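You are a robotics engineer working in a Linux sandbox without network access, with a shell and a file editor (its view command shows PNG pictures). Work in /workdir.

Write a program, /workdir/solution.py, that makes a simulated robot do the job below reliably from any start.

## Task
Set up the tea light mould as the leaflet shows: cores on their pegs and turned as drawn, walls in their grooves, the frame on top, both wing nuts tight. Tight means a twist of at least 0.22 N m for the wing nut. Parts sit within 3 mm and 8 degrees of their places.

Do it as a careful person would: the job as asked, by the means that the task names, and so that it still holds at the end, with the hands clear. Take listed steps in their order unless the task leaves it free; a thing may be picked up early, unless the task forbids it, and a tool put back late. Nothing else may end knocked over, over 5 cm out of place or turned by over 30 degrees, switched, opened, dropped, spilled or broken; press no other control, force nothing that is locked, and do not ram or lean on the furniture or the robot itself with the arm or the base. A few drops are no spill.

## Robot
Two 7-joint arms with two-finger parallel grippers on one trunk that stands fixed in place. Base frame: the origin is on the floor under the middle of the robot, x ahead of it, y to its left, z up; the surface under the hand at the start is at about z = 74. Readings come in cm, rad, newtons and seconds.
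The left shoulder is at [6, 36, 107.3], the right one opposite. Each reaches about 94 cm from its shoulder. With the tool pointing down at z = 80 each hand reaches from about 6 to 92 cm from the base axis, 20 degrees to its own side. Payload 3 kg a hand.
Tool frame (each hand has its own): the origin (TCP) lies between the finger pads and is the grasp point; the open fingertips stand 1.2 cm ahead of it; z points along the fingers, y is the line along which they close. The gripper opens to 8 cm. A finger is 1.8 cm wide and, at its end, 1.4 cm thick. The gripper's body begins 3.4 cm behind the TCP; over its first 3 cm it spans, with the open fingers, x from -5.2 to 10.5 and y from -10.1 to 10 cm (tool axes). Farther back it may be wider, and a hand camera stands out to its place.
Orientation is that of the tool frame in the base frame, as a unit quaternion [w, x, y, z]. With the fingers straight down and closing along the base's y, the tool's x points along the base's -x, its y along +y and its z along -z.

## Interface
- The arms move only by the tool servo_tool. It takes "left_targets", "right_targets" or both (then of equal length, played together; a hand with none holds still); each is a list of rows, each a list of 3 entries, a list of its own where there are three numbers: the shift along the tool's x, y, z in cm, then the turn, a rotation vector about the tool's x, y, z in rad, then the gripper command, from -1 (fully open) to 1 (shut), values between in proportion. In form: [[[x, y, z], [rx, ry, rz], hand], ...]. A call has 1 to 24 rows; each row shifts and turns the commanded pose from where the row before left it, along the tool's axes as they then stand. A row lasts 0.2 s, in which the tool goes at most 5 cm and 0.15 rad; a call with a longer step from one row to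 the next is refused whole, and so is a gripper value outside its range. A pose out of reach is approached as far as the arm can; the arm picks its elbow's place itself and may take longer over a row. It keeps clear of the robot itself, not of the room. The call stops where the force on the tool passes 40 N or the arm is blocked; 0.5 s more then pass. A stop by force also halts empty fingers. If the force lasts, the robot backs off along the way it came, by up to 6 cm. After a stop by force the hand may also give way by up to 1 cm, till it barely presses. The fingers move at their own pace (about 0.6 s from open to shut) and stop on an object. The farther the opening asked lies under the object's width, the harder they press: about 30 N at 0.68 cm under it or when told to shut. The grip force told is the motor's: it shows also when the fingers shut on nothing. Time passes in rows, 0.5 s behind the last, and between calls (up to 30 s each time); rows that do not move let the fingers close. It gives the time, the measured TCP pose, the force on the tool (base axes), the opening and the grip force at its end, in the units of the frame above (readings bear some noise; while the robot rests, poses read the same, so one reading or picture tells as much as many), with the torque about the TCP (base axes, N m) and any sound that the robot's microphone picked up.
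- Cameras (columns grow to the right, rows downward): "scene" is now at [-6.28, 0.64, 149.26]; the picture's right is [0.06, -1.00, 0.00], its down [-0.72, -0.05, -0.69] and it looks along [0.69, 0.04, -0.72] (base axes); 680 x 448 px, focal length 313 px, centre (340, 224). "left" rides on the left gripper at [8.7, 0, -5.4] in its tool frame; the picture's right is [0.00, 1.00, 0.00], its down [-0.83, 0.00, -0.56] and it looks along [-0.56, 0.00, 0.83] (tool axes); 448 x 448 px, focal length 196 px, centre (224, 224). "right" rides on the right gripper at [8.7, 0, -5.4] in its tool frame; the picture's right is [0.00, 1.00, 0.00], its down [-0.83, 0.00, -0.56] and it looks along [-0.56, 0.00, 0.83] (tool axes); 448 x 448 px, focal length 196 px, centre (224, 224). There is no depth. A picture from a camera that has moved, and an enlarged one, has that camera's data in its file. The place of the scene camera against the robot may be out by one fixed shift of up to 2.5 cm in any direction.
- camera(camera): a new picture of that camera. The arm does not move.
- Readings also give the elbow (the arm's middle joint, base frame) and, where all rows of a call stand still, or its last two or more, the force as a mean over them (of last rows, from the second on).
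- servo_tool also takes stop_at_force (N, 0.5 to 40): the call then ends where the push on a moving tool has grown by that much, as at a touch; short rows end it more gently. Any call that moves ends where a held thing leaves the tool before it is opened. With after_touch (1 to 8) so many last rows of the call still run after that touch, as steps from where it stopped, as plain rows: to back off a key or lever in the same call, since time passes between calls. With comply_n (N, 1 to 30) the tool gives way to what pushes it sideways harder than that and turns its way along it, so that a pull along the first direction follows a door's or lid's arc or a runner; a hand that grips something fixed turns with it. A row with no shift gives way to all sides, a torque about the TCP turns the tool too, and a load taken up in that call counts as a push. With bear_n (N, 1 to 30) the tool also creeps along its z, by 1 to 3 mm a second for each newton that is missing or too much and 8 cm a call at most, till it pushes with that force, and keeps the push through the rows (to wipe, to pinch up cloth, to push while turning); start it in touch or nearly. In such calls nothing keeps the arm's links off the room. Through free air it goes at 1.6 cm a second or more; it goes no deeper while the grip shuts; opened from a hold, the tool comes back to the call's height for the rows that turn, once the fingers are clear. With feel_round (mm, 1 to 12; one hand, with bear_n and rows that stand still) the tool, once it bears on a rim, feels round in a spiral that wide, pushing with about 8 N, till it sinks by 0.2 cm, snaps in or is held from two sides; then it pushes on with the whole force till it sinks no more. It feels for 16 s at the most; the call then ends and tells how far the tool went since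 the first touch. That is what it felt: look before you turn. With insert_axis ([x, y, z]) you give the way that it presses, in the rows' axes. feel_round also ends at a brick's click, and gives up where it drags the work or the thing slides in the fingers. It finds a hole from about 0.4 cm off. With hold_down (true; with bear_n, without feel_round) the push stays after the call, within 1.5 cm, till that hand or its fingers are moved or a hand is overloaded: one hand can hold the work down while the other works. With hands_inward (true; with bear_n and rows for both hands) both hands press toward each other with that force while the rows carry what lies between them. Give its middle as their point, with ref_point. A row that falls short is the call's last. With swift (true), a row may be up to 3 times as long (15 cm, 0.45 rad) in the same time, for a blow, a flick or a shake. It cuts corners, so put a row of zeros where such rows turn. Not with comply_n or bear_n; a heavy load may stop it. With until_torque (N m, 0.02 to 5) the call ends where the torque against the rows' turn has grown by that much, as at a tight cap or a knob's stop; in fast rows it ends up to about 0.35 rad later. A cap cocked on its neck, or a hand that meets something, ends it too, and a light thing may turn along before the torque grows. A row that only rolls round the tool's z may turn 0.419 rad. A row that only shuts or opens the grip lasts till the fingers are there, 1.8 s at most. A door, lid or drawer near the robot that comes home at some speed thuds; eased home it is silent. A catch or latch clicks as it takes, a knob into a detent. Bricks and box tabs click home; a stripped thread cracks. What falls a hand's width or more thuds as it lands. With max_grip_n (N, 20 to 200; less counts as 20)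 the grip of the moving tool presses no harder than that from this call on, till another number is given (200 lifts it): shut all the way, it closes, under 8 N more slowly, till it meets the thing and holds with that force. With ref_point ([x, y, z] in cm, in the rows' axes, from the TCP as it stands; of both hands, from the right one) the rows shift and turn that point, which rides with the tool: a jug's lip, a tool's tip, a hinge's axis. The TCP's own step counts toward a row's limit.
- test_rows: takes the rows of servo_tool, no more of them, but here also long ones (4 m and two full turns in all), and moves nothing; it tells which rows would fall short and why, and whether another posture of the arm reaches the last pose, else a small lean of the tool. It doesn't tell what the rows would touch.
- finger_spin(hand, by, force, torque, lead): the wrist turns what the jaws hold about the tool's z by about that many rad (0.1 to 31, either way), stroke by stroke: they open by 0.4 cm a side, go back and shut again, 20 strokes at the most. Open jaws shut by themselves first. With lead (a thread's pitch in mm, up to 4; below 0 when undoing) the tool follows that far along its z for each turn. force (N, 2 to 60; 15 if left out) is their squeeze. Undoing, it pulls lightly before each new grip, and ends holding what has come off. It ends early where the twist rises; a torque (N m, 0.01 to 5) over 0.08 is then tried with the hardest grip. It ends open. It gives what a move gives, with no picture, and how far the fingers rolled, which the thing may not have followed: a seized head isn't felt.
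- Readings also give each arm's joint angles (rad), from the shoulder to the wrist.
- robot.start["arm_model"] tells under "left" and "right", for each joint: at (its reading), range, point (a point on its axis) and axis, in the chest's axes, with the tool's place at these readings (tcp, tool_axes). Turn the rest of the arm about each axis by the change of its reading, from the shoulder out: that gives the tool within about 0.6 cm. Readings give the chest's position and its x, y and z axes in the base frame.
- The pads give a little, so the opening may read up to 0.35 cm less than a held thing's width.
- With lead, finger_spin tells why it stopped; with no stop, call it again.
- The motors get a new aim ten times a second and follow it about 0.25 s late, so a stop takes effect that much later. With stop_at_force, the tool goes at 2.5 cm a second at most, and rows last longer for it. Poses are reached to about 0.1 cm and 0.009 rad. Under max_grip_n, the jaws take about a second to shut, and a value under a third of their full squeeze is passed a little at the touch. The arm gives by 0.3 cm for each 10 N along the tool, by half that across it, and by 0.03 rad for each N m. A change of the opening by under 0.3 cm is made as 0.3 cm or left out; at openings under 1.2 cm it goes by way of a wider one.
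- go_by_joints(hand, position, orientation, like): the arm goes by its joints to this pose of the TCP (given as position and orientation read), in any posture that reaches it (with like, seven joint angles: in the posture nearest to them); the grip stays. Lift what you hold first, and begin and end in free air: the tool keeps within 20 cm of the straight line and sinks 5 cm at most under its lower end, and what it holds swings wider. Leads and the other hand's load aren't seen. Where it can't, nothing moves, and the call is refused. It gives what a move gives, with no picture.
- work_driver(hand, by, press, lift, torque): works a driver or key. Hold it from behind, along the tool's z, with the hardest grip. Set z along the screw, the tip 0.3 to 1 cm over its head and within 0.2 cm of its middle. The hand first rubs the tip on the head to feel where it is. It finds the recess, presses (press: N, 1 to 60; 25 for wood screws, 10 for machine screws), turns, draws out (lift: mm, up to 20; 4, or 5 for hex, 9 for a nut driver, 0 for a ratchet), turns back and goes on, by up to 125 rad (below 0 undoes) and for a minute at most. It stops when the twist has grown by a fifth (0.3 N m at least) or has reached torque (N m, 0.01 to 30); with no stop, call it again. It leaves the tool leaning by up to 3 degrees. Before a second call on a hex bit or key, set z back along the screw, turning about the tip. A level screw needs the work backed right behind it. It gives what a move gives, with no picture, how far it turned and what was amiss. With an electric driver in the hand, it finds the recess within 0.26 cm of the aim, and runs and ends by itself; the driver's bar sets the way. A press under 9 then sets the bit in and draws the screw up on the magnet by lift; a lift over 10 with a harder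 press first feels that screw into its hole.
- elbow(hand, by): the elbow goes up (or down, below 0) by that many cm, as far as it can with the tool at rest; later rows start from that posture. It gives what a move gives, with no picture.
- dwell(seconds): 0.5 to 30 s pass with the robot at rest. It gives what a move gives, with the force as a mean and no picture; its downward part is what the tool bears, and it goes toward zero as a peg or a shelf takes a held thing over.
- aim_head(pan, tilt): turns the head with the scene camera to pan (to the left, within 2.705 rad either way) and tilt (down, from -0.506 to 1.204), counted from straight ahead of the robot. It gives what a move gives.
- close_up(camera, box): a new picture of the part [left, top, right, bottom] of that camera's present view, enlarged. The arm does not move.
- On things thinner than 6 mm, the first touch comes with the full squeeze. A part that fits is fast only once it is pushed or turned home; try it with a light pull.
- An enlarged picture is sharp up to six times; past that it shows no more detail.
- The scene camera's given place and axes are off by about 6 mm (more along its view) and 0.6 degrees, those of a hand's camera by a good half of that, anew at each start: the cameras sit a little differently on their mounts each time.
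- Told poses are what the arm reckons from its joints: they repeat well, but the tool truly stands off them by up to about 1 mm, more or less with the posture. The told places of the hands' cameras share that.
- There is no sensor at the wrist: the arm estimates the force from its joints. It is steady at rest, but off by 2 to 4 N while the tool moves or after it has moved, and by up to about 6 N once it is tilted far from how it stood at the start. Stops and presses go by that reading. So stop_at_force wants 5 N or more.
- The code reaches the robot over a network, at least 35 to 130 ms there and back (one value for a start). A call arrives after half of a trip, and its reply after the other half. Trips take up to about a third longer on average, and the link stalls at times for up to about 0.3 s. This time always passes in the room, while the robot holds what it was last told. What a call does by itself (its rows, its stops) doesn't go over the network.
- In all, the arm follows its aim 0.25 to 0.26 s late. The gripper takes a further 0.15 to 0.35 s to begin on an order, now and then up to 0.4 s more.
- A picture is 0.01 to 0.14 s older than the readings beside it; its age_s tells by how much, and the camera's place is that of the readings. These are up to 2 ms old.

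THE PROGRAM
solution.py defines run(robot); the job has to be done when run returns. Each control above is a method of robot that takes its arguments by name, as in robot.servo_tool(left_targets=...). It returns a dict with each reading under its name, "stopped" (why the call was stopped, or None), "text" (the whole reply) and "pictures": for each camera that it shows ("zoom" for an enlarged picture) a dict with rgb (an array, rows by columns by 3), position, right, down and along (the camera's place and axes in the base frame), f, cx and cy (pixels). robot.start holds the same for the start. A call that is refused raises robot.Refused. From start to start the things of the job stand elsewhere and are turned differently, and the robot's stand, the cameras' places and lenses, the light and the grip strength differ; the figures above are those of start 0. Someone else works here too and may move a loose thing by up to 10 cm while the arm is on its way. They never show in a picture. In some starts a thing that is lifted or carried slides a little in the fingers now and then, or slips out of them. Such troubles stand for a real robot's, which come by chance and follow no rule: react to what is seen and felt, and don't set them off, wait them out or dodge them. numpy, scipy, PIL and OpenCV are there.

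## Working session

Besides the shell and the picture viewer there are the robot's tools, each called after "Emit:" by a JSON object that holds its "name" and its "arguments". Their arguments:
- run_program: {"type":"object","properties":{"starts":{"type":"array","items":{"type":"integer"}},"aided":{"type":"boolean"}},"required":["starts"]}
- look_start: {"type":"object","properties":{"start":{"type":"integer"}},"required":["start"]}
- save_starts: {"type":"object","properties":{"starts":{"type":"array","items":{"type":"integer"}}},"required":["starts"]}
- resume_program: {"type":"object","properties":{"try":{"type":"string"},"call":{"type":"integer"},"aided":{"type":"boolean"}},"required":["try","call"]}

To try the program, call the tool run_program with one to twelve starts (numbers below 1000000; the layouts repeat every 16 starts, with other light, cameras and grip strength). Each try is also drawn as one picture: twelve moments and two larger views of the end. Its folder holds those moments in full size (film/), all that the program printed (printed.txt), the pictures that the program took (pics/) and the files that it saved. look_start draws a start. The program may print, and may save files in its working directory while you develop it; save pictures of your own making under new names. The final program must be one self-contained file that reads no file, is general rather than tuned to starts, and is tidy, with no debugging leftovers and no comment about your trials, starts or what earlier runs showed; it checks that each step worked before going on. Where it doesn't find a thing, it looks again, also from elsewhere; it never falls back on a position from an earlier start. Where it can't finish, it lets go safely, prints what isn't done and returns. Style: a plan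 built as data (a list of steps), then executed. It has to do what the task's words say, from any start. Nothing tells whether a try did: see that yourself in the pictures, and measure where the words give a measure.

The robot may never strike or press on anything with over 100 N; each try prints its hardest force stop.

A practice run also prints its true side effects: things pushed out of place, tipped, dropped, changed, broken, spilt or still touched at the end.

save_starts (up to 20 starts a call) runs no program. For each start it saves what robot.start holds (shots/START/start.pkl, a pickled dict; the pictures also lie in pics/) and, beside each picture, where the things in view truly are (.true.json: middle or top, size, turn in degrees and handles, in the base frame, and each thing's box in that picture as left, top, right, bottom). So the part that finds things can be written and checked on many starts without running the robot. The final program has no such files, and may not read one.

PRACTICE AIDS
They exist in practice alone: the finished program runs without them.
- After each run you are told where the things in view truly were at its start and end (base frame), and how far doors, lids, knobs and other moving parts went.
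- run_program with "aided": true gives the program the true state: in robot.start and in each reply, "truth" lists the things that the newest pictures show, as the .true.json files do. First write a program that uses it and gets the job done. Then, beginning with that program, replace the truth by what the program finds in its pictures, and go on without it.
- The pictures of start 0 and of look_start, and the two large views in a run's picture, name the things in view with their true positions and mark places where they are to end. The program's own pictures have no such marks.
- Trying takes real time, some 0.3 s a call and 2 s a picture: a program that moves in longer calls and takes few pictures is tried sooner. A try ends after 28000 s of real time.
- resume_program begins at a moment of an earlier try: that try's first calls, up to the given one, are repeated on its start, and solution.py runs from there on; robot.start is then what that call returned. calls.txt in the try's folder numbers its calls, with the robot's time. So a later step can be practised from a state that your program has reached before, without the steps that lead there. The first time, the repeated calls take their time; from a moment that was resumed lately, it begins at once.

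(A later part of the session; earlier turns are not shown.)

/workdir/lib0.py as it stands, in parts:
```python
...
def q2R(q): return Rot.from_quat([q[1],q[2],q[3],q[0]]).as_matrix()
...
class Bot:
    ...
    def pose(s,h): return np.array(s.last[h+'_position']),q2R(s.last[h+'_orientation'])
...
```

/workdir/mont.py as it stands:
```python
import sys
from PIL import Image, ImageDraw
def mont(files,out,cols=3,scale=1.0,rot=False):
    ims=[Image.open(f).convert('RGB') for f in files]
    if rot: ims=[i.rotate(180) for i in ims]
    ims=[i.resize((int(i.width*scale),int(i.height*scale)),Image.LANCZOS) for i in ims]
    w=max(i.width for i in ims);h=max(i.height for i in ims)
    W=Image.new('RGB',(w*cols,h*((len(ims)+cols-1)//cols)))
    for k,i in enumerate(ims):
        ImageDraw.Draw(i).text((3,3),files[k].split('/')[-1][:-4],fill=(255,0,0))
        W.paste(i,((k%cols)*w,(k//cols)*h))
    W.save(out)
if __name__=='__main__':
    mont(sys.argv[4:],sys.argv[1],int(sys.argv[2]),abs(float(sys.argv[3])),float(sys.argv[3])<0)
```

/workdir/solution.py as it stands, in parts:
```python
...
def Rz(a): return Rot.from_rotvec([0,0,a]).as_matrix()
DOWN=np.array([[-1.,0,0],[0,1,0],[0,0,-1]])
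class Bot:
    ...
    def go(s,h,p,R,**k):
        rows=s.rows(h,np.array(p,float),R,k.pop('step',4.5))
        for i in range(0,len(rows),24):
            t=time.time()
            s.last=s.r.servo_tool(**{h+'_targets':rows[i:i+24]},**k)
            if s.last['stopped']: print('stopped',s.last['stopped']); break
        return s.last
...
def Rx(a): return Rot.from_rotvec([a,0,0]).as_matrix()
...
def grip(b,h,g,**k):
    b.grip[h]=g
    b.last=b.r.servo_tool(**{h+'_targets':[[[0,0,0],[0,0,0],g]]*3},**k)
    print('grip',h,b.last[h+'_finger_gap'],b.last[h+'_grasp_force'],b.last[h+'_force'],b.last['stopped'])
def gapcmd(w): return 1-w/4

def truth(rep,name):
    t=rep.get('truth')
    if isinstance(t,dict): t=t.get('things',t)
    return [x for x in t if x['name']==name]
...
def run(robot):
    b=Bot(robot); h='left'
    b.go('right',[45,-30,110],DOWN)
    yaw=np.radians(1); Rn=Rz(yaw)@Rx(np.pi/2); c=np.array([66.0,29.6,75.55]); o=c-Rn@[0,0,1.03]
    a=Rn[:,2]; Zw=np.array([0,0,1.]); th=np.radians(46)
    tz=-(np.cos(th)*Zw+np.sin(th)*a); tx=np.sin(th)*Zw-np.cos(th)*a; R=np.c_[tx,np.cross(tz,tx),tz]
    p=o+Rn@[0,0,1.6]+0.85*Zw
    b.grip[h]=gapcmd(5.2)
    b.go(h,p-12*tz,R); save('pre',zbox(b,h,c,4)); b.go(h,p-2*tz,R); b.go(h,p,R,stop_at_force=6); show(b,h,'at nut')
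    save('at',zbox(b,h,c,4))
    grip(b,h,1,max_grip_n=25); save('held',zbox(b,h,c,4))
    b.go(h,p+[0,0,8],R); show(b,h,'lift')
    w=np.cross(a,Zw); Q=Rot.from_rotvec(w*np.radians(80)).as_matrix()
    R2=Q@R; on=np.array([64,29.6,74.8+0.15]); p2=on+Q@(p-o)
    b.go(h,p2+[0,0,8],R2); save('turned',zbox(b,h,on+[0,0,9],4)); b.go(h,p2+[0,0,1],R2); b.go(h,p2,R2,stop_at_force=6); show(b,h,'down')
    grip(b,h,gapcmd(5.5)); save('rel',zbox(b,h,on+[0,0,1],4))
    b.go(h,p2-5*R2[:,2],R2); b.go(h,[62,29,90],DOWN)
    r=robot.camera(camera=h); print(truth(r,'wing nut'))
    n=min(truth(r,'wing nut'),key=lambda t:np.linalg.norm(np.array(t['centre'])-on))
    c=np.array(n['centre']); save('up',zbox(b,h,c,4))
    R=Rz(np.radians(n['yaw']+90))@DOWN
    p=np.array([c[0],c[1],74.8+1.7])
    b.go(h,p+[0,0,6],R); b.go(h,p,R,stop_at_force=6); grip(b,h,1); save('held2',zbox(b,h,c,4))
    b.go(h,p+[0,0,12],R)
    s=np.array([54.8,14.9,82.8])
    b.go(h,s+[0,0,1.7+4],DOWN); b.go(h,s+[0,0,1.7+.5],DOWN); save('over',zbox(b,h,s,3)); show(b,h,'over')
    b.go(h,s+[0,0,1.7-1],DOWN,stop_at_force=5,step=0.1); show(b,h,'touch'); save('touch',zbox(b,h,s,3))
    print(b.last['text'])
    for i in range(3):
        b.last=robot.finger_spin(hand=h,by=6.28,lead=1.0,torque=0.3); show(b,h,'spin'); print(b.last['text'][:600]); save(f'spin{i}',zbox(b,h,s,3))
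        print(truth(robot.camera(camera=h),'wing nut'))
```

Emit:
{"name": "run_program", "arguments": {"starts": [3], "aided": true}}

```text
start 3: the program ran to its end; ended at 45 s after 38 calls; force stops 0; side effects: none; picture: runs/011_start3/film.png
truly, at the start (base frame, cm): mould base middle [54.8, 3.0, 78.8], turned -90.0 degrees; star core middle [65.2, -0.7, 76.1], turned -21.0 degrees; heart core middle [66.1, 20.1, 76.1], turned -89.0 degrees; hexagon core middle [42.6, -21.6, 76.1], turned 159.0 degrees; grooved wall middle [49.0, 41.9, 77.0], turned 144.0 degrees; grooved wall middle [56.5, -37.1, 77.0], turned 19.0 degrees; cross wall middle [61.0, 37.6, 76.8], turned -149.0 degrees; cross wall middle [58.1, 21.5, 76.8], turned 105.0 degrees; cross wall middle [49.6, -15.2, 76.8], turned -35.0 degrees; cross wall middle [70.0, -6.1, 76.8], turned -88.0 degrees; clamp frame middle [43.0, 2.9, 75.3], turned -90.0 degrees; wing nut middle [66.0, 29.6, 75.5], turned 1.0 degrees; wing nut middle [57.9, -17.5, 75.5], turned -121.0 degrees; work board middle [54.8, 3.0, 74.4], turned -90.0 degrees; mould leaflet middle [91.9, 9.4, 87.3], turned -100.0 degrees
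truly, at the end (base frame, cm): mould base middle [54.8, 3.0, 78.8], turned -90.0 degrees; star core middle [65.2, -0.7, 76.1], turned -21.0 degrees; heart core middle [66.1, 20.1, 76.1], turned -89.0 degrees; hexagon core middle [42.6, -21.6, 76.1], turned 159.0 degrees; grooved wall middle [49.0, 41.9, 77.0], turned 144.0 degrees; grooved wall middle [56.5, -37.1, 77.0], turned 19.0 degrees; cross wall middle [61.0, 37.6, 76.8], turned -149.0 degrees; cross wall middle [58.1, 21.5, 76.8], turned 105.0 degrees; cross wall middle [49.6, -15.2, 76.8], turned -35.0 degrees; cross wall middle [70.0, -6.1, 76.8], turned -88.0 degrees; clamp frame middle [43.0, 2.9, 75.3], turned -90.0 degrees; wing nut middle [68.9, 28.9, 75.5], turned 126.0 degrees; wing nut middle [57.9, -17.5, 75.5], turned -121.0 degrees; work board middle [54.8, 3.0, 74.4], turned -90.0 degrees; mould leaflet middle [91.9, 9.4, 87.3], turned -100.0 degrees
ition: [44.96, -30.0, 109.99]
right_orientation: [0.0, 0.0, 1.0, 0.0]
right_force: [-0.9, -0.2, -0.2]
right_mean force: [-0.8, -0.34, -0.17]
right_ft_torque: [0.15, -0.14, -0.08]
right_finger_gap: 8.0
right_grasp_force: 0.0
right_joint angles: [0.08, -
[{'name': 'wing nut', 'centre': [68.9, 28.9, 75.5], 'size': [3.8, 1.5, 2.1], 'yaw': 126.0, 'tilt': 90, 'foot_top_z': [74.3, 76.8]}, {'name': 'wing nut', 'centre': [57.9, -17.5, 75.5], 'size': [3.8, 1.5, 2.1], 'yaw': -121.0, 'tilt': 90, 'foot_top_z': [74.8, 76.3]}]
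spin [54.77, 14.89, 84.03] F [0.1, 1.6, 0.3] T [-0.16, 0.06, -0.19] gap 0.0 9.0 j7 0.469 the jaws are shut, and hold nothing
time: 42.9
left_position: [54.77, 14.89, 84.03]
left_orientation: [-0.001, 0.0, 1.0, 0.001]
left_force: [0.1, 1.6, 0.3]
left_mean force: [0.11, 1.66, 0.32]
left_ft_torque: [-0.16, 0.06, -0.19]
left_finger_gap: 0.0
left_grasp_force: 9.0
left_joint angles: [0.279, 0.347, 0.122, 2.286, -0.087, 0.513, 0.469]
left_elbow: [23.49, 29.9, 134.21]
right_position: [44.96, -30.0, 109.99]
right_orientation: [0.0, 0.0, 1.0, 0.0]
right_force: [-0.7, -0.3, -0.1]
right_mean force: [-0.79, -0.33, -0.17]
right_ft_torque: [0.14, -0.12, -0.07]
right_finger_gap: 8.0
right_grasp_force: 0.1
right_joint angles: [0.08,
[{'name': 'wing nut', 'centre': [68.9, 28.9, 75.5], 'size': [3.8, 1.5, 2.1], 'yaw': 126.0, 'tilt': 90, 'foot_top_z': [74.3, 76.8]}, {'name': 'wing nut', 'centre': [57.9, -17.5, 75.5], 'size': [3.8, 1.5, 2.1], 'yaw': -121.0, 'tilt': 90, 'foot_top_z': [74.8, 76.3]}]
spin [54.77, 14.89, 84.03] F [0.1, 1.7, 0.3] T [-0.16, 0.05, -0.18] gap 0.0 9.4 j7 0.469 the jaws are shut, and hold nothing
time: 45.1
left_position: [54.77, 14.89, 84.03]
left_orientation: [-0.001, 0.0, 1.0, 0.001]
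left_force: [0.1, 1.7, 0.3]
left_mean force: [0.13, 1.65, 0.33]
left_ft_torque: [-0.16, 0.05, -0.18]
left_finger_gap: 0.0
left_grasp_force: 9.4
left_joint angles: [0.279, 0.347, 0.122, 2.286, -0.087, 0.513, 0.469]
left_elbow: [23.49, 29.9, 134.21]
right_position: [44.96, -30.0, 109.99]
right_orientation: [0.0, 0.0, 1.0, 0.0]
right_force: [-0.7, -0.4, -0.1]
right_mean force: [-0.8, -0.31, -0.14]
right_ft_torque: [0.16, -0.12, -0.08]
right_finger_gap: 8.0
right_grasp_force: 0.1
right_joint angles: [0.08, 
[{'name': 'wing nut', 'centre': [68.9, 28.9, 75.5], 'size': [3.8, 1.5, 2.1], 'yaw': 126.0, 'tilt': 90, 'foot_top_z': [74.3, 76.8]}, {'name': 'wing nut', 'centre': [57.9, -17.5, 75.5], 'size': [3.8, 1.5, 2.1], 'yaw': -121.0, 'tilt': 90, 'foot_top_z': [74.8, 76.3]}]
```

```bash
cd /workdir/runs/011_start3 && head -c 900 printed.txt; ls; python3 ../../mont.py ../../pics/a.png 4 -1 pre.png at.png held.png turned.png rel.png up.png over.png touch.png
```

```text
stopped stopped in row 1 (left hand): the force on the tool changed by as much as was asked; the commanded pose now lies on the row's line, as far along as the tool got
at nut [66.12, 27.73, 77.98] F [-1.1, 2.7, 1.4] T [-0.01, -0.05, -0.29] gap 5.2 0.0 j7 -0.654 stopped in row 1 (left hand): the force on the tool changed by as much as was asked; the commanded pose now lies on the row's line, as far along as the tool got
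grip left 0.0 20.9 [-1.1, 3.5, 4.1] None
lift [65.95, 28.96, 84.31] F [-0.5, 0.9, -0.5] T [0.0, 0.03, -0.07] gap 0.0 20.8 j7 -0.712 None
stopped stopped in row 1 (left hand): the force on the tool changed by as much as was asked; the commanded pose now lies on the row's line, as far along as the tool got
down [63.97, 30.17, 77.0] F [-0.3, 0.7, 2.6] T [-0.06, -0.26, -0.2] gap 0.0 20.8 j7 -1.915 stopped in row 1 (left hand): the force on the tool changed by as much as was aat.json
at.png
calls.txt
film
film.png
held.json
held.png
held2.json
held2.png
over.json
over.png
pics
pre.json
pre.png
printed.txt
rel.json
rel.png
solution.py
spin0.json
spin0.png
spin1.json
spin1.png
spin2.json
spin2.png
touch.json
touch.png
turned.json
turned.png
up.json
up.png
```

View /workdir/pics/a.png

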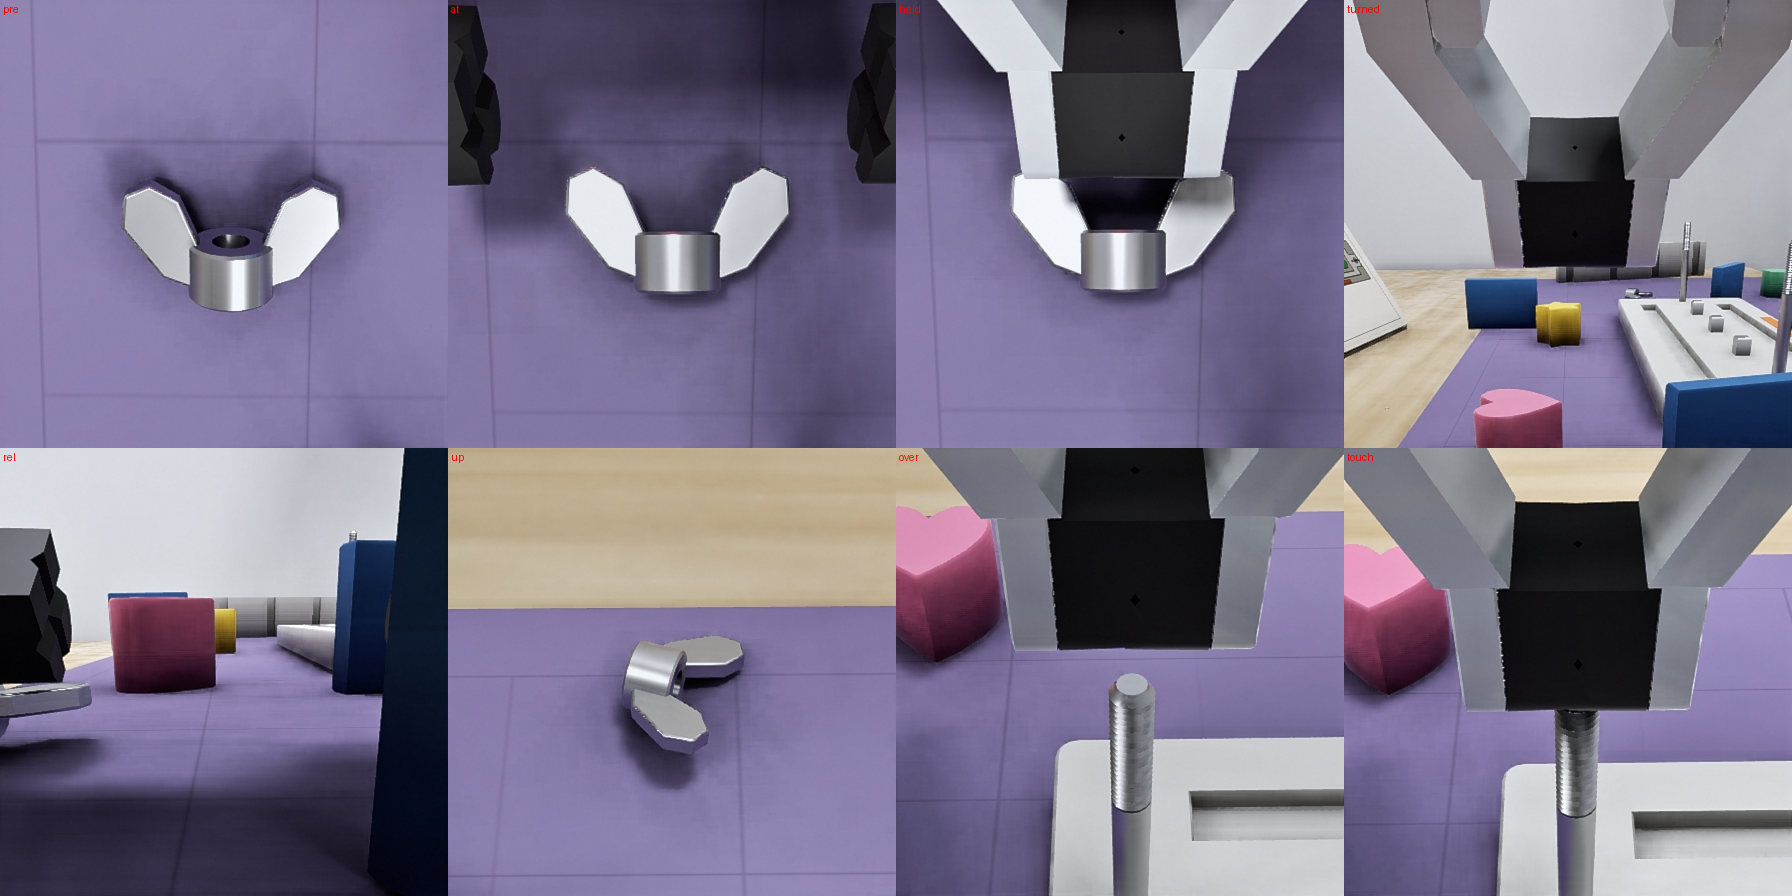

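```bash
cd /workdir && python3 - <<'E'
s=open('solution.py').read()
s=s.replace("    yaw=np.radians(1); Rn=Rz(yaw)@Rx(np.pi/2); c=np.array([66.0,29.6,75.55]); o=c-Rn@[0,0,1.03]\n",
"""    R=Rz(np.radians(91))@DOWN; b.grip[h]=gapcmd(5.2)
    b.go(h,[66,29.6,90],R); b.go(h,[66,29.3,76.15],R); grip(b,h,1,max_grip_n=25); b.go(h,[66,29.3,86],R); b.go(h,[45,30.7,86],R); b.go(h,[45,30.7,76.2],R); grip(b,h,gapcmd(5.2)); b.go(h,[45,30.7,86],R)
    n=min(truth(robot.camera(camera=h),'wing nut'),key=lambda t:np.linalg.norm(np.array(t['centre'])-[45,31,75])); print(n)
    yaw=np.radians(n['yaw']); Rn=Rz(yaw)@Rx(np.pi/2); c=np.array(n['centre'][:2]+[75.55]); o=c-Rn@[0,0,1.03]
""").replace("on=np.array([64,29.6,74.8+0.15])","on=np.array([45,22,74.8+0.15])").replace("b.go(h,[62,29,90],DOWN)","b.go(h,[45,22,90],DOWN)").replace("b.last['text'][:600]","b.last['text'][:200]").replace("    print(b.last['text'])\n","")
open('solution.py','w').write(s)
E
```

```text
(no output)
```

Emit:
{"name": "run_program", "arguments": {"starts": [3], "aided": true}}

```text
start 3: the program ran to its end; ended at 59 s after 47 calls; force stops 0; side effects: tea base is still touched; picture: runs/012_start3/film.png
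truly, at the start (base frame, cm): mould base middle [54.8, 3.0, 78.8], turned -90.0 degrees; star core middle [65.2, -0.7, 76.1], turned -21.0 degrees; heart core middle [66.1, 20.1, 76.1], turned -89.0 degrees; hexagon core middle [42.6, -21.6, 76.1], turned 159.0 degrees; grooved wall middle [49.0, 41.9, 77.0], turned 144.0 degrees; grooved wall middle [56.5, -37.1, 77.0], turned 19.0 degrees; cross wall middle [61.0, 37.6, 76.8], turned -149.0 degrees; cross wall middle [58.1, 21.5, 76.8], turned 105.0 degrees; cross wall middle [49.6, -15.2, 76.8], turned -35.0 degrees; cross wall middle [70.0, -6.1, 76.8], turned -88.0 degrees; clamp frame middle [43.0, 2.9, 75.3], turned -90.0 degrees; wing nut middle [66.0, 29.6, 75.5], turned 1.0 degrees; wing nut middle [57.9, -17.5, 75.5], turned -121.0 degrees; work board middle [54.8, 3.0, 74.4], turned -90.0 degrees; mould leaflet middle [91.9, 9.4, 87.3], turned -100.0 degrees
truly, at the end (base frame, cm): mould base middle [54.8, 3.0, 78.8], turned -90.0 degrees; star core middle [65.2, -0.7, 76.1], turned -21.0 degrees; heart core middle [66.1, 20.1, 76.1], turned -89.0 degrees; hexagon core middle [42.6, -21.6, 76.1], turned 159.0 degrees; grooved wall middle [56.5, -37.1, 77.0], turned 19.0 degrees; cross wall middle [61.0, 37.6, 76.8], turned -149.0 degrees; cross wall middle [58.1, 21.5, 76.8], turned 105.0 degrees; cross wall middle [49.6, -15.2, 76.8], turned -35.0 degrees; cross wall middle [70.0, -6.1, 76.8], turned -88.0 degrees; clamp frame middle [43.0, 2.9, 75.3], turned -90.0 degrees; wing nut middle [57.9, -17.5, 75.5], turned -121.0 degrees; work board middle [54.8, 3.0, 74.4], turned -90.0 degrees; mould leaflet middle [91.9, 9.4, 87.3], turned -100.0 degrees
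0.05, -0.25] gap 0.0 25.2 j7 2.07 None
down [44.96, 27.32, 85.6] F [-0.9, 2.1, -1.5] T [-0.14, -0.03, -0.25] gap 0.0 26.3 j7 2.07 None
grip left 5.49 0.0 [-0.9, 2.1, -1.5] None
[{'name': 'wing nut', 'centre': [44.8, 30.9, 75.5], 'size': [3.8, 1.5, 2.1], 'yaw': 0.0, 'tilt': 90, 'foot_top_z': [74.3, 76.8]}, {'name': 'wing nut', 'centre': [57.9, -17.5, 75.5], 'size': [3.8, 1.5, 2.1], 'yaw': -121.0, 'tilt': 90, 'foot_top_z': [74.8, 76.3]}]
grip left 2.36 22.0 [3.2, 1.2, 8.9] None
stopped stopped in row 3 (left hand): the held thing left the tool; the commanded pose is now the measured one
over [54.82, 14.81, 85.04] F [0.2, 0.3, 1.0] T [-0.02, 0.17, -0.29] gap 0.0 1.2 j7 -0.274 None
stopped stopped in row 13 (left hand): the force on the tool changed by as much as was asked; the commanded pose now lies on the row's line, as far along as the tool got
touch [54.82, 14.95, 84.03] F [-1.1, -0.4, 0.9] T [0.18, -0.12, -0.04] gap 0.0 1.3 j7 -0.288 stopped in row 13 (left hand): the force on the tool changed by as much as was asked; the commanded pose now lies on the row's line, as far along as the tool got
spin [54.82, 14.94, 84.03] F [-1.1, -0.6, 0.9] T [0.18, -0.12, -0.03] gap 0.0 1.3 j7 -0.288 the jaws are shut, and hold nothing
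time: 53.9
left_position: [54.82, 14.94, 84.03]
left_orientation: [0.004, -0.001, 1.0, -0.003]
left_force: [-1.1, -0.6, 0.9]
left_mean force: [-1.11, -0.51, 0.96]
left_ft_torque: [0.18, -0.12, -0.03]

[{'name': 'wing nut', 'centre': [57.9, -17.5, 75.5], 'size': [3.8, 1.5, 2.1], 'yaw': -121.0, 'tilt': 90, 'foot_top_z': [74.8, 76.3]}]
spin [54.82, 14.94, 84.03] F [-1.0, -0.6, 0.9] T [0.2, -0.12, -0.03] gap 0.0 1.5 j7 -0.288 the jaws are shut, and hold nothing
time: 56.1
left_position: [54.82, 14.94, 84.03]
left_orientation: [0.004, -0.001, 1.0, -0.003]
left_force: [-1.0, -0.6, 0.9]
left_mean force: [-1.09, -0.55, 0.93]
left_ft_torque: [0.2, -0.12, -0.03]
l
[{'name': 'wing nut', 'centre': [57.9, -17.5, 75.5], 'size': [3.8, 1.5, 2.1], 'yaw': -121.0, 'tilt': 90, 'foot_top_z': [74.8, 76.3]}]
spin [54.82, 14.94, 84.03] F [-1.1, -0.6, 0.9] T [0.19, -0.12, -0.05] gap 0.0 1.7 j7 -0.288 the jaws are shut, and hold nothing
time: 58.4
left_position: [54.82, 14.94, 84.03]
left_orientation: [0.004, -0.001, 1.0, -0.003]
left_force: [-1.1, -0.6, 0.9]
left_mean force: [-1.09, -0.56, 0.92]
left_ft_torque: [0.19, -0.12, -0.05]

[{'name': 'wing nut', 'centre': [57.9, -17.5, 75.5], 'size': [3.8, 1.5, 2.1], 'yaw': -121.0, 'tilt': 90, 'foot_top_z': [74.8, 76.3]}]
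```

```bash
cd /workdir/runs/012_start3 && cat printed.txt | cut -c1-330; python3 ../../mont.py ../../pics/a.png 5 -0.8 at.png held.png turned.png rel.png up.png held2.png over.png touch.png spin0.png spin2.png
```

```text
grip left 3.69 24.1 [0.6, -0.2, -0.9] None
grip left 5.19 0.0 [0.2, 1.5, 2.3] None
{'name': 'wing nut', 'centre': [44.8, 30.9, 75.5], 'size': [3.8, 1.5, 2.1], 'yaw': 0.0, 'tilt': 90, 'foot_top_z': [74.3, 76.8]}
at nut [44.96, 27.32, 85.6] F [-0.8, 2.1, -1.5] T [-0.14, -0.04, -0.24] gap 5.19 0.1 j7 2.07 None
grip left 0.0 25.4 [-0.9, 2.1, -1.5] None
lift [44.96, 27.32, 85.6] F [-0.9, 2.1, -1.5] T [-0.14, -0.05, -0.25] gap 0.0 25.2 j7 2.07 None
down [44.96, 27.32, 85.6] F [-0.9, 2.1, -1.5] T [-0.14, -0.03, -0.25] gap 0.0 26.3 j7 2.07 None
grip left 5.49 0.0 [-0.9, 2.1, -1.5] None
[{'name': 'wing nut', 'centre': [44.8, 30.9, 75.5], 'size': [3.8, 1.5, 2.1], 'yaw': 0.0, 'tilt': 90, 'foot_top_z': [74.3, 76.8]}, {'name': 'wing nut', 'centre': [57.9, -17.5, 75.5], 'size': [3.8, 1.5, 2.1], 'yaw': -121.0, 'tilt': 90, 'foot_top_z': [74.8, 76.3]}]
grip left 2.36 22.0 [3.2, 1.2, 8.9] None
stopped stopped in row 3 (left hand): the held thing left the tool; the commanded pose is now the measured one
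over [54.82, 14.81, 85.04] F [0.2, 0.3, 1.0] T [-0.02, 0.17, -0.29] gap 0.0 1.2 j7 -0.274 None
stopped stopped in row 13 (left hand): the force on the tool changed by as much as was asked; the commanded pose now lies on the row's line, as far along as the tool got
touch [54.82, 14.95, 84.03] F [-1.1, -0.4, 0.9] T [0.18, -0.12, -0.04] gap 0.0 1.3 j7 -0.288 stopped in row 13 (left hand): the force on the tool changed by as much as was asked; the commanded pose now lies on the row's line, as far along as the tool got
spin [54.82, 14.94, 84.03] F [-1.1, -0.6, 0.9] T [0.18, -0.12, -0.03] gap 0.0 1.3 j7 -0.288 the jaws are shut, and hold nothing
time: 53.9
left_position: [54.82, 14.94, 84.03]
left_orientation: [0.004, -0.001, 1.0, -0.003]
left_force: [-1.1, -0.6, 0.9]
left_mean force: [-1.11, -0.51, 0.96]
left_ft_torque: [0.18, -0.12, -0.03]

[{'name': 'wing nut', 'centre': [57.9, -17.5, 75.5], 'size': [3.8, 1.5, 2.1], 'yaw': -121.0, 'tilt': 90, 'foot_top_z': [74.8, 76.3]}]
spin [54.82, 14.94, 84.03] F [-1.0, -0.6, 0.9] T [0.2, -0.12, -0.03] gap 0.0 1.5 j7 -0.288 the jaws are shut, and hold nothing
time: 56.1
left_position: [54.82, 14.94, 84.03]
left_orientation: [0.004, -0.001, 1.0, -0.003]
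left_force: [-1.0, -0.6, 0.9]
left_mean force: [-1.09, -0.55, 0.93]
left_ft_torque: [0.2, -0.12, -0.03]
l
[{'name': 'wing nut', 'centre': [57.9, -17.5, 75.5], 'size': [3.8, 1.5, 2.1], 'yaw': -121.0, 'tilt': 90, 'foot_top_z': [74.8, 76.3]}]
spin [54.82, 14.94, 84.03] F [-1.1, -0.6, 0.9] T [0.19, -0.12, -0.05] gap 0.0 1.7 j7 -0.288 the jaws are shut, and hold nothing
time: 58.4
left_position: [54.82, 14.94, 84.03]
left_orientation: [0.004, -0.001, 1.0, -0.003]
left_force: [-1.1, -0.6, 0.9]
left_mean force: [-1.09, -0.56, 0.92]
left_ft_torque: [0.19, -0.12, -0.05]

[{'name': 'wing nut', 'centre': [57.9, -17.5, 75.5], 'size': [3.8, 1.5, 2.1], 'yaw': -121.0, 'tilt': 90, 'foot_top_z': [74.8, 76.3]}]
```

View /workdir/pics/a.png

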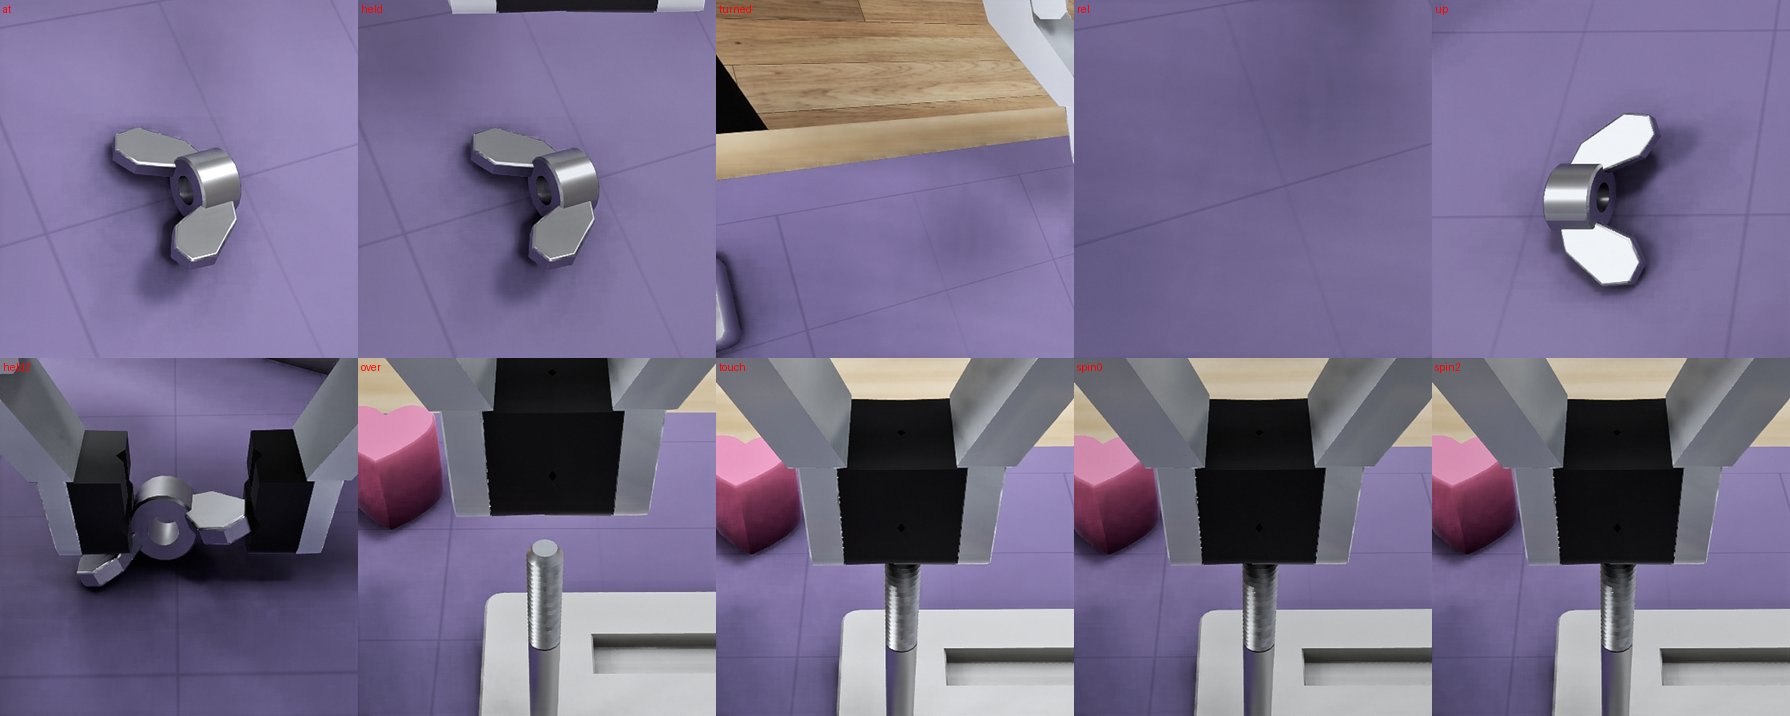

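```bash
cd /workdir && sed -i 's/R=Rz(np.radians(91))@DOWN/R=Rz(np.radians(-89))@DOWN/; s/Rz(np.radians(n\[.yaw.\]+90))@DOWN/Rz(np.radians((n["yaw"]+90+135)%180-135))@DOWN/' solution.py && grep -n "135" solution.py
```

```text
86:    R=Rz(np.radians((n["yaw"]+90+135)%180-135))@DOWN
```

Emit:
{"name": "run_program", "arguments": {"starts": [3], "aided": true}}

```text
start 3: the program ran to its end; ended at 130 s after 47 calls; force stops 0; side effects: none; picture: runs/013_start3/film.png
truly, at the start (base frame, cm): mould base middle [54.8, 3.0, 78.8], turned -90.0 degrees; star core middle [65.2, -0.7, 76.1], turned -21.0 degrees; heart core middle [66.1, 20.1, 76.1], turned -89.0 degrees; hexagon core middle [42.6, -21.6, 76.1], turned 159.0 degrees; grooved wall middle [49.0, 41.9, 77.0], turned 144.0 degrees; grooved wall middle [56.5, -37.1, 77.0], turned 19.0 degrees; cross wall middle [61.0, 37.6, 76.8], turned -149.0 degrees; cross wall middle [58.1, 21.5, 76.8], turned 105.0 degrees; cross wall middle [49.6, -15.2, 76.8], turned -35.0 degrees; cross wall middle [70.0, -6.1, 76.8], turned -88.0 degrees; clamp frame middle [43.0, 2.9, 75.3], turned -90.0 degrees; wing nut middle [66.0, 29.6, 75.5], turned 1.0 degrees; wing nut middle [57.9, -17.5, 75.5], turned -121.0 degrees; work board middle [54.8, 3.0, 74.4], turned -90.0 degrees; mould leaflet middle [91.9, 9.4, 87.3], turned -100.0 degrees
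truly, at the end (base frame, cm): mould base middle [54.8, 3.1, 78.8], turned -90.0 degrees; star core middle [65.2, -0.7, 76.1], turned -21.0 degrees; heart core middle [66.1, 20.1, 76.1], turned -89.0 degrees; hexagon core middle [42.6, -21.6, 76.1], turned 159.0 degrees; grooved wall middle [49.0, 41.9, 77.0], turned 144.0 degrees; grooved wall middle [56.5, -37.1, 77.0], turned 19.0 degrees; cross wall middle [61.0, 37.6, 76.8], turned -149.0 degrees; cross wall middle [58.1, 21.5, 76.8], turned 105.0 degrees; cross wall middle [49.6, -15.2, 76.8], turned -35.0 degrees; cross wall middle [70.0, -6.1, 76.8], turned -88.0 degrees; clamp frame middle [43.0, 2.9, 75.3], turned -90.0 degrees; wing nut middle [54.7, 15.0, 82.8], turned 91.0 degrees; wing nut middle [57.9, -17.5, 75.5], turned -121.0 degrees; work board middle [54.8, 3.0, 74.4], turned -90.0 degrees; mould leaflet middle [91.9, 9.4, 87.3], turned -100.0 degrees
name': 'wing nut', 'centre': [45.0, 22.5, 75.8], 'size': [3.8, 1.5, 2.1], 'yaw': 2.0, 'tilt': 0, 'foot_top_z': [74.8, 76.9]}, {'name': 'wing nut', 'centre': [57.9, -17.5, 75.5], 'size': [3.8, 1.5, 2.1], 'yaw': -121.0, 'tilt': 90, 'foot_top_z': [74.8, 76.3]}]
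grip left 3.69 24.3 [0.0, 0.7, 1.1] None
over [54.73, 14.77, 84.98] F [0.2, 0.7, -0.9] T [0.0, -0.04, -0.01] gap 3.67 23.1 j7 0.651 None
stopped stopped in row 7 (left hand): the force on the tool changed by as much as was asked; the commanded pose now lies on the row's line, as far along as the tool got
touch [54.84, 14.83, 84.52] F [-0.8, -0.2, 0.2] T [0.1, -0.22, -0.2] gap 3.67 23.1 j7 0.663 stopped in row 7 (left hand): the force on the tool changed by as much as was asked; the commanded pose now lies on the row's line, as far along as the tool got
spin [54.76, 15.0, 84.53] F [-0.2, 0.9, -1.2] T [-0.06, -0.08, -0.07] gap 5.58 0.0 j7 -2.229 None
time: 68.7
left_position: [54.76, 15.0, 84.53]
left_orientation: [-0.001, 1.0, 0.007, 0.001]
left_force: [-0.2, 0.9, -1.2]
left_mean force: [-0.54, 1.04, -1.11]
left_ft_torque: [-0.06, -0.08, -0.07]
l
[{'name': 'wing nut', 'centre': [54.8, 15.0, 83.0], 'size': [3.8, 1.5, 2.1], 'yaw': 91.0, 'tilt': 0, 'foot_top_z': [82.0, 84.1]}, {'name': 'wing nut', 'centre': [57.9, -17.5, 75.5], 'size': [3.8, 1.5, 2.1], 'yaw': -121.0, 'tilt': 90, 'foot_top_z': [74.8, 76.3]}]
spin [54.79, 15.04, 84.4] F [-0.5, 1.0, -0.8] T [-0.06, -0.2, -0.16] gap 5.58 0.0 j7 -2.295 None
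time: 99.2
left_position: [54.79, 15.04, 84.4]
left_orientation: [-0.002, 1.0, 0.006, 0.003]
left_force: [-0.5, 1.0, -0.8]
left_mean force: [-0.51, 0.82, -0.89]
left_ft_torque: [-0.06, -0.2, -0.16]
le
[{'name': 'wing nut', 'centre': [54.8, 15.1, 82.9], 'size': [3.8, 1.5, 2.1], 'yaw': 91.0, 'tilt': 0, 'foot_top_z': [81.9, 84.0]}, {'name': 'wing nut', 'centre': [57.9, -17.5, 75.5], 'size': [3.8, 1.5, 2.1], 'yaw': -121.0, 'tilt': 90, 'foot_top_z': [74.8, 76.3]}]
spin [54.75, 15.04, 84.33] F [0.5, 0.4, -0.7] T [0.01, 0.1, -0.04] gap 5.58 0.1 j7 -2.306 None
time: 130.0
left_position: [54.75, 15.04, 84.33]
left_orientation: [-0.003, 1.0, 0.011, 0.003]
left_force: [0.5, 0.4, -0.7]
left_mean force: [0.57, 0.56, -0.65]
left_ft_torque: [0.01, 0.1, -0.04]
left
[{'name': 'wing nut', 'centre': [54.7, 15.0, 82.8], 'size': [3.8, 1.5, 2.1], 'yaw': 91.0, 'tilt': 0, 'foot_top_z': [81.8, 83.9]}, {'name': 'wing nut', 'centre': [57.9, -17.5, 75.5], 'size': [3.8, 1.5, 2.1], 'yaw': -121.0, 'tilt': 90, 'foot_top_z': [74.8, 76.3]}]
```

```bash
cd /workdir/runs/013_start3 && head -12 printed.txt | cut -c1-230; python3 ../../mont.py ../../pics/a.png 5 -0.8 at.png held.png turned.png rel.png up.png held2.png over.png touch.png spin0.png spin2.png
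```

```text
grip left 3.7 23.3 [1.3, 0.1, -1.2] None
grip left 5.2 0.2 [-0.2, 0.8, 1.9] None
{'name': 'wing nut', 'centre': [45.0, 30.6, 75.4], 'size': [3.8, 1.5, 2.1], 'yaw': 1.0, 'tilt': 117, 'foot_top_z': [74.3, 76.6]}
at nut [45.0, 30.05, 76.4] F [-0.2, 0.6, -0.4] T [0.01, 0.16, -0.2] gap 5.2 0.0 j7 -0.244 None
grip left 3.69 22.9 [-0.3, 0.7, -0.3] None
lift [44.92, 30.05, 84.31] F [0.6, 0.9, -1.0] T [0.25, 0.12, -0.06] gap 3.69 23.0 j7 -0.407 None
stopped stopped in row 1 (left hand): the force on the tool changed by as much as was asked; the commanded pose now lies on the row's line, as far along as the tool got
down [45.04, 22.54, 76.77] F [1.1, 0.1, 0.6] T [0.18, -0.13, -0.32] gap 3.69 22.9 j7 -2.637 stopped in row 1 (left hand): the force on the tool changed by as much as was asked; the commanded pose now lies on the row's line, as far
grip left 5.48 0.0 [1.1, 0.0, 0.8] None
[{'name': 'wing nut', 'centre': [45.0, 22.5, 75.8], 'size': [3.8, 1.5, 2.1], 'yaw': 2.0, 'tilt': 0, 'foot_top_z': [74.8, 76.9]}, {'name': 'wing nut', 'centre': [57.9, -17.5, 75.5], 'size': [3.8, 1.5, 2.1], 'yaw': -121.0, 'tilt': 9
grip left 3.69 24.3 [0.0, 0.7, 1.1] None
over [54.73, 14.77, 84.98] F [0.2, 0.7, -0.9] T [0.0, -0.04, -0.01] gap 3.67 23.1 j7 0.651 None
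```

View /workdir/pics/a.png

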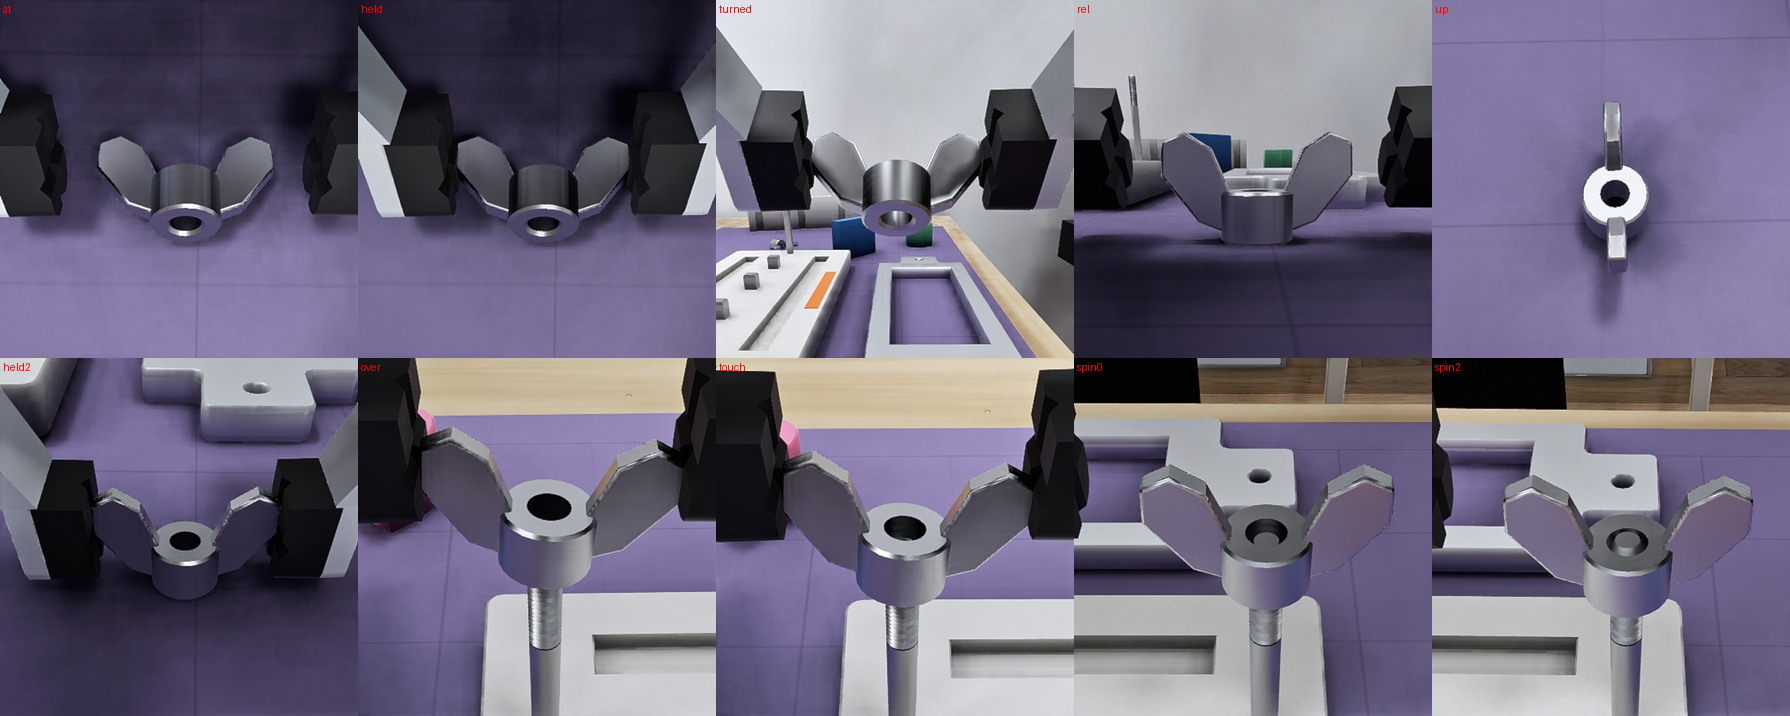

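```bash
cd /workdir
cat lib0.py > solution.py && cat >> solution.py <<'E'

def run(robot):
    b=Bot(robot); h='left'
    b.go('right',[45,-30,110],DOWN)
    p,R=np.array(robot.start[h+'_position']),q2R(robot.start[h+'_orientation'])
    C=[p,R]; out=[]
    def to(p,R,step=4.5,still=0,tag='',**k):
        p=np.array(p,float); p0,R0=C; rv=Rot.from_matrix(R0.T@R).as_rotvec()
        n=int(max(1,np.ceil(np.linalg.norm(p-p0)/step),np.ceil(np.linalg.norm(rv)/.14)))
        rows=[[list(map(float,(R0@Rot.from_rotvec(rv*i/n).as_matrix()).T@(p-p0)/n)),list(map(float,rv/n)),-1] for i in range(n)]+[[[0,0,0],[0,0,0],-1]]*still
        b.last=robot.servo_tool(left_targets=rows,**k); C[:]=p,R
        q,Q=b.pose(h)
        print(tag,'d',np.round(p-p0,2),'err',np.round(q-p,2),np.round(Rot.from_matrix(Q@R.T).as_rotvec()*1000).astype(int),'F',b.last[h+'_force'],'T',b.last[h+'_ft_torque'][2],'STOP' if b.last['stopped'] else '')
        if b.last['stopped']: C[:]=q,Q
        return q,Q
    P=np.array([54,8,92.]); to(P,DOWN); to(P,DOWN,still=5)
    for d in ([.05,0,0],[.05,0,0],[.05,0,0],[-.05,0,0],[-.05,0,0],[-.05,0,0],[-.05,0,0],[0,.05,0],[0,.05,0],[0,.05,0],[0,-.05,0],[0,-.05,0],[0,-.05,0],[0,0,-.3],[0,0,-.3],[0,0,-.3]):
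        P=P+d; to(P,DOWN)
    R=DOWN
    for a in (.004,.004,.004,-.004,-.004,-.004): R=Rz(a)@R; to(P,R,tag='yaw%.3f'%a)
    for f in (5,5,6,8):
        P=P+[0,0,2]; to(P,R); P=P-[0,0,2]; to(P,R,step=.2,stop_at_force=f,tag='guard%d'%f)
    R=Rz(-1.5)@DOWN; P=np.array([70,0,92.]); to(P,R); P=P-[0,0,3];to(P,R)
    for i in range(4):
        q,Q=b.pose(h); to(C[0]+P-q,R@Q.T@C[1],tag='corr'); print('   left',np.round(b.pose(h)[0]-P,2),np.round(Rot.from_matrix(b.pose(h)[1]@R.T).as_rotvec()*1000))
    to(C[0]-[0,0,1],C[1],step=.1,stop_at_force=6)
    to(C[0]-[0,0,1],C[1],step=.1,stop_at_force=6)
E
```

```text
(no output)
```

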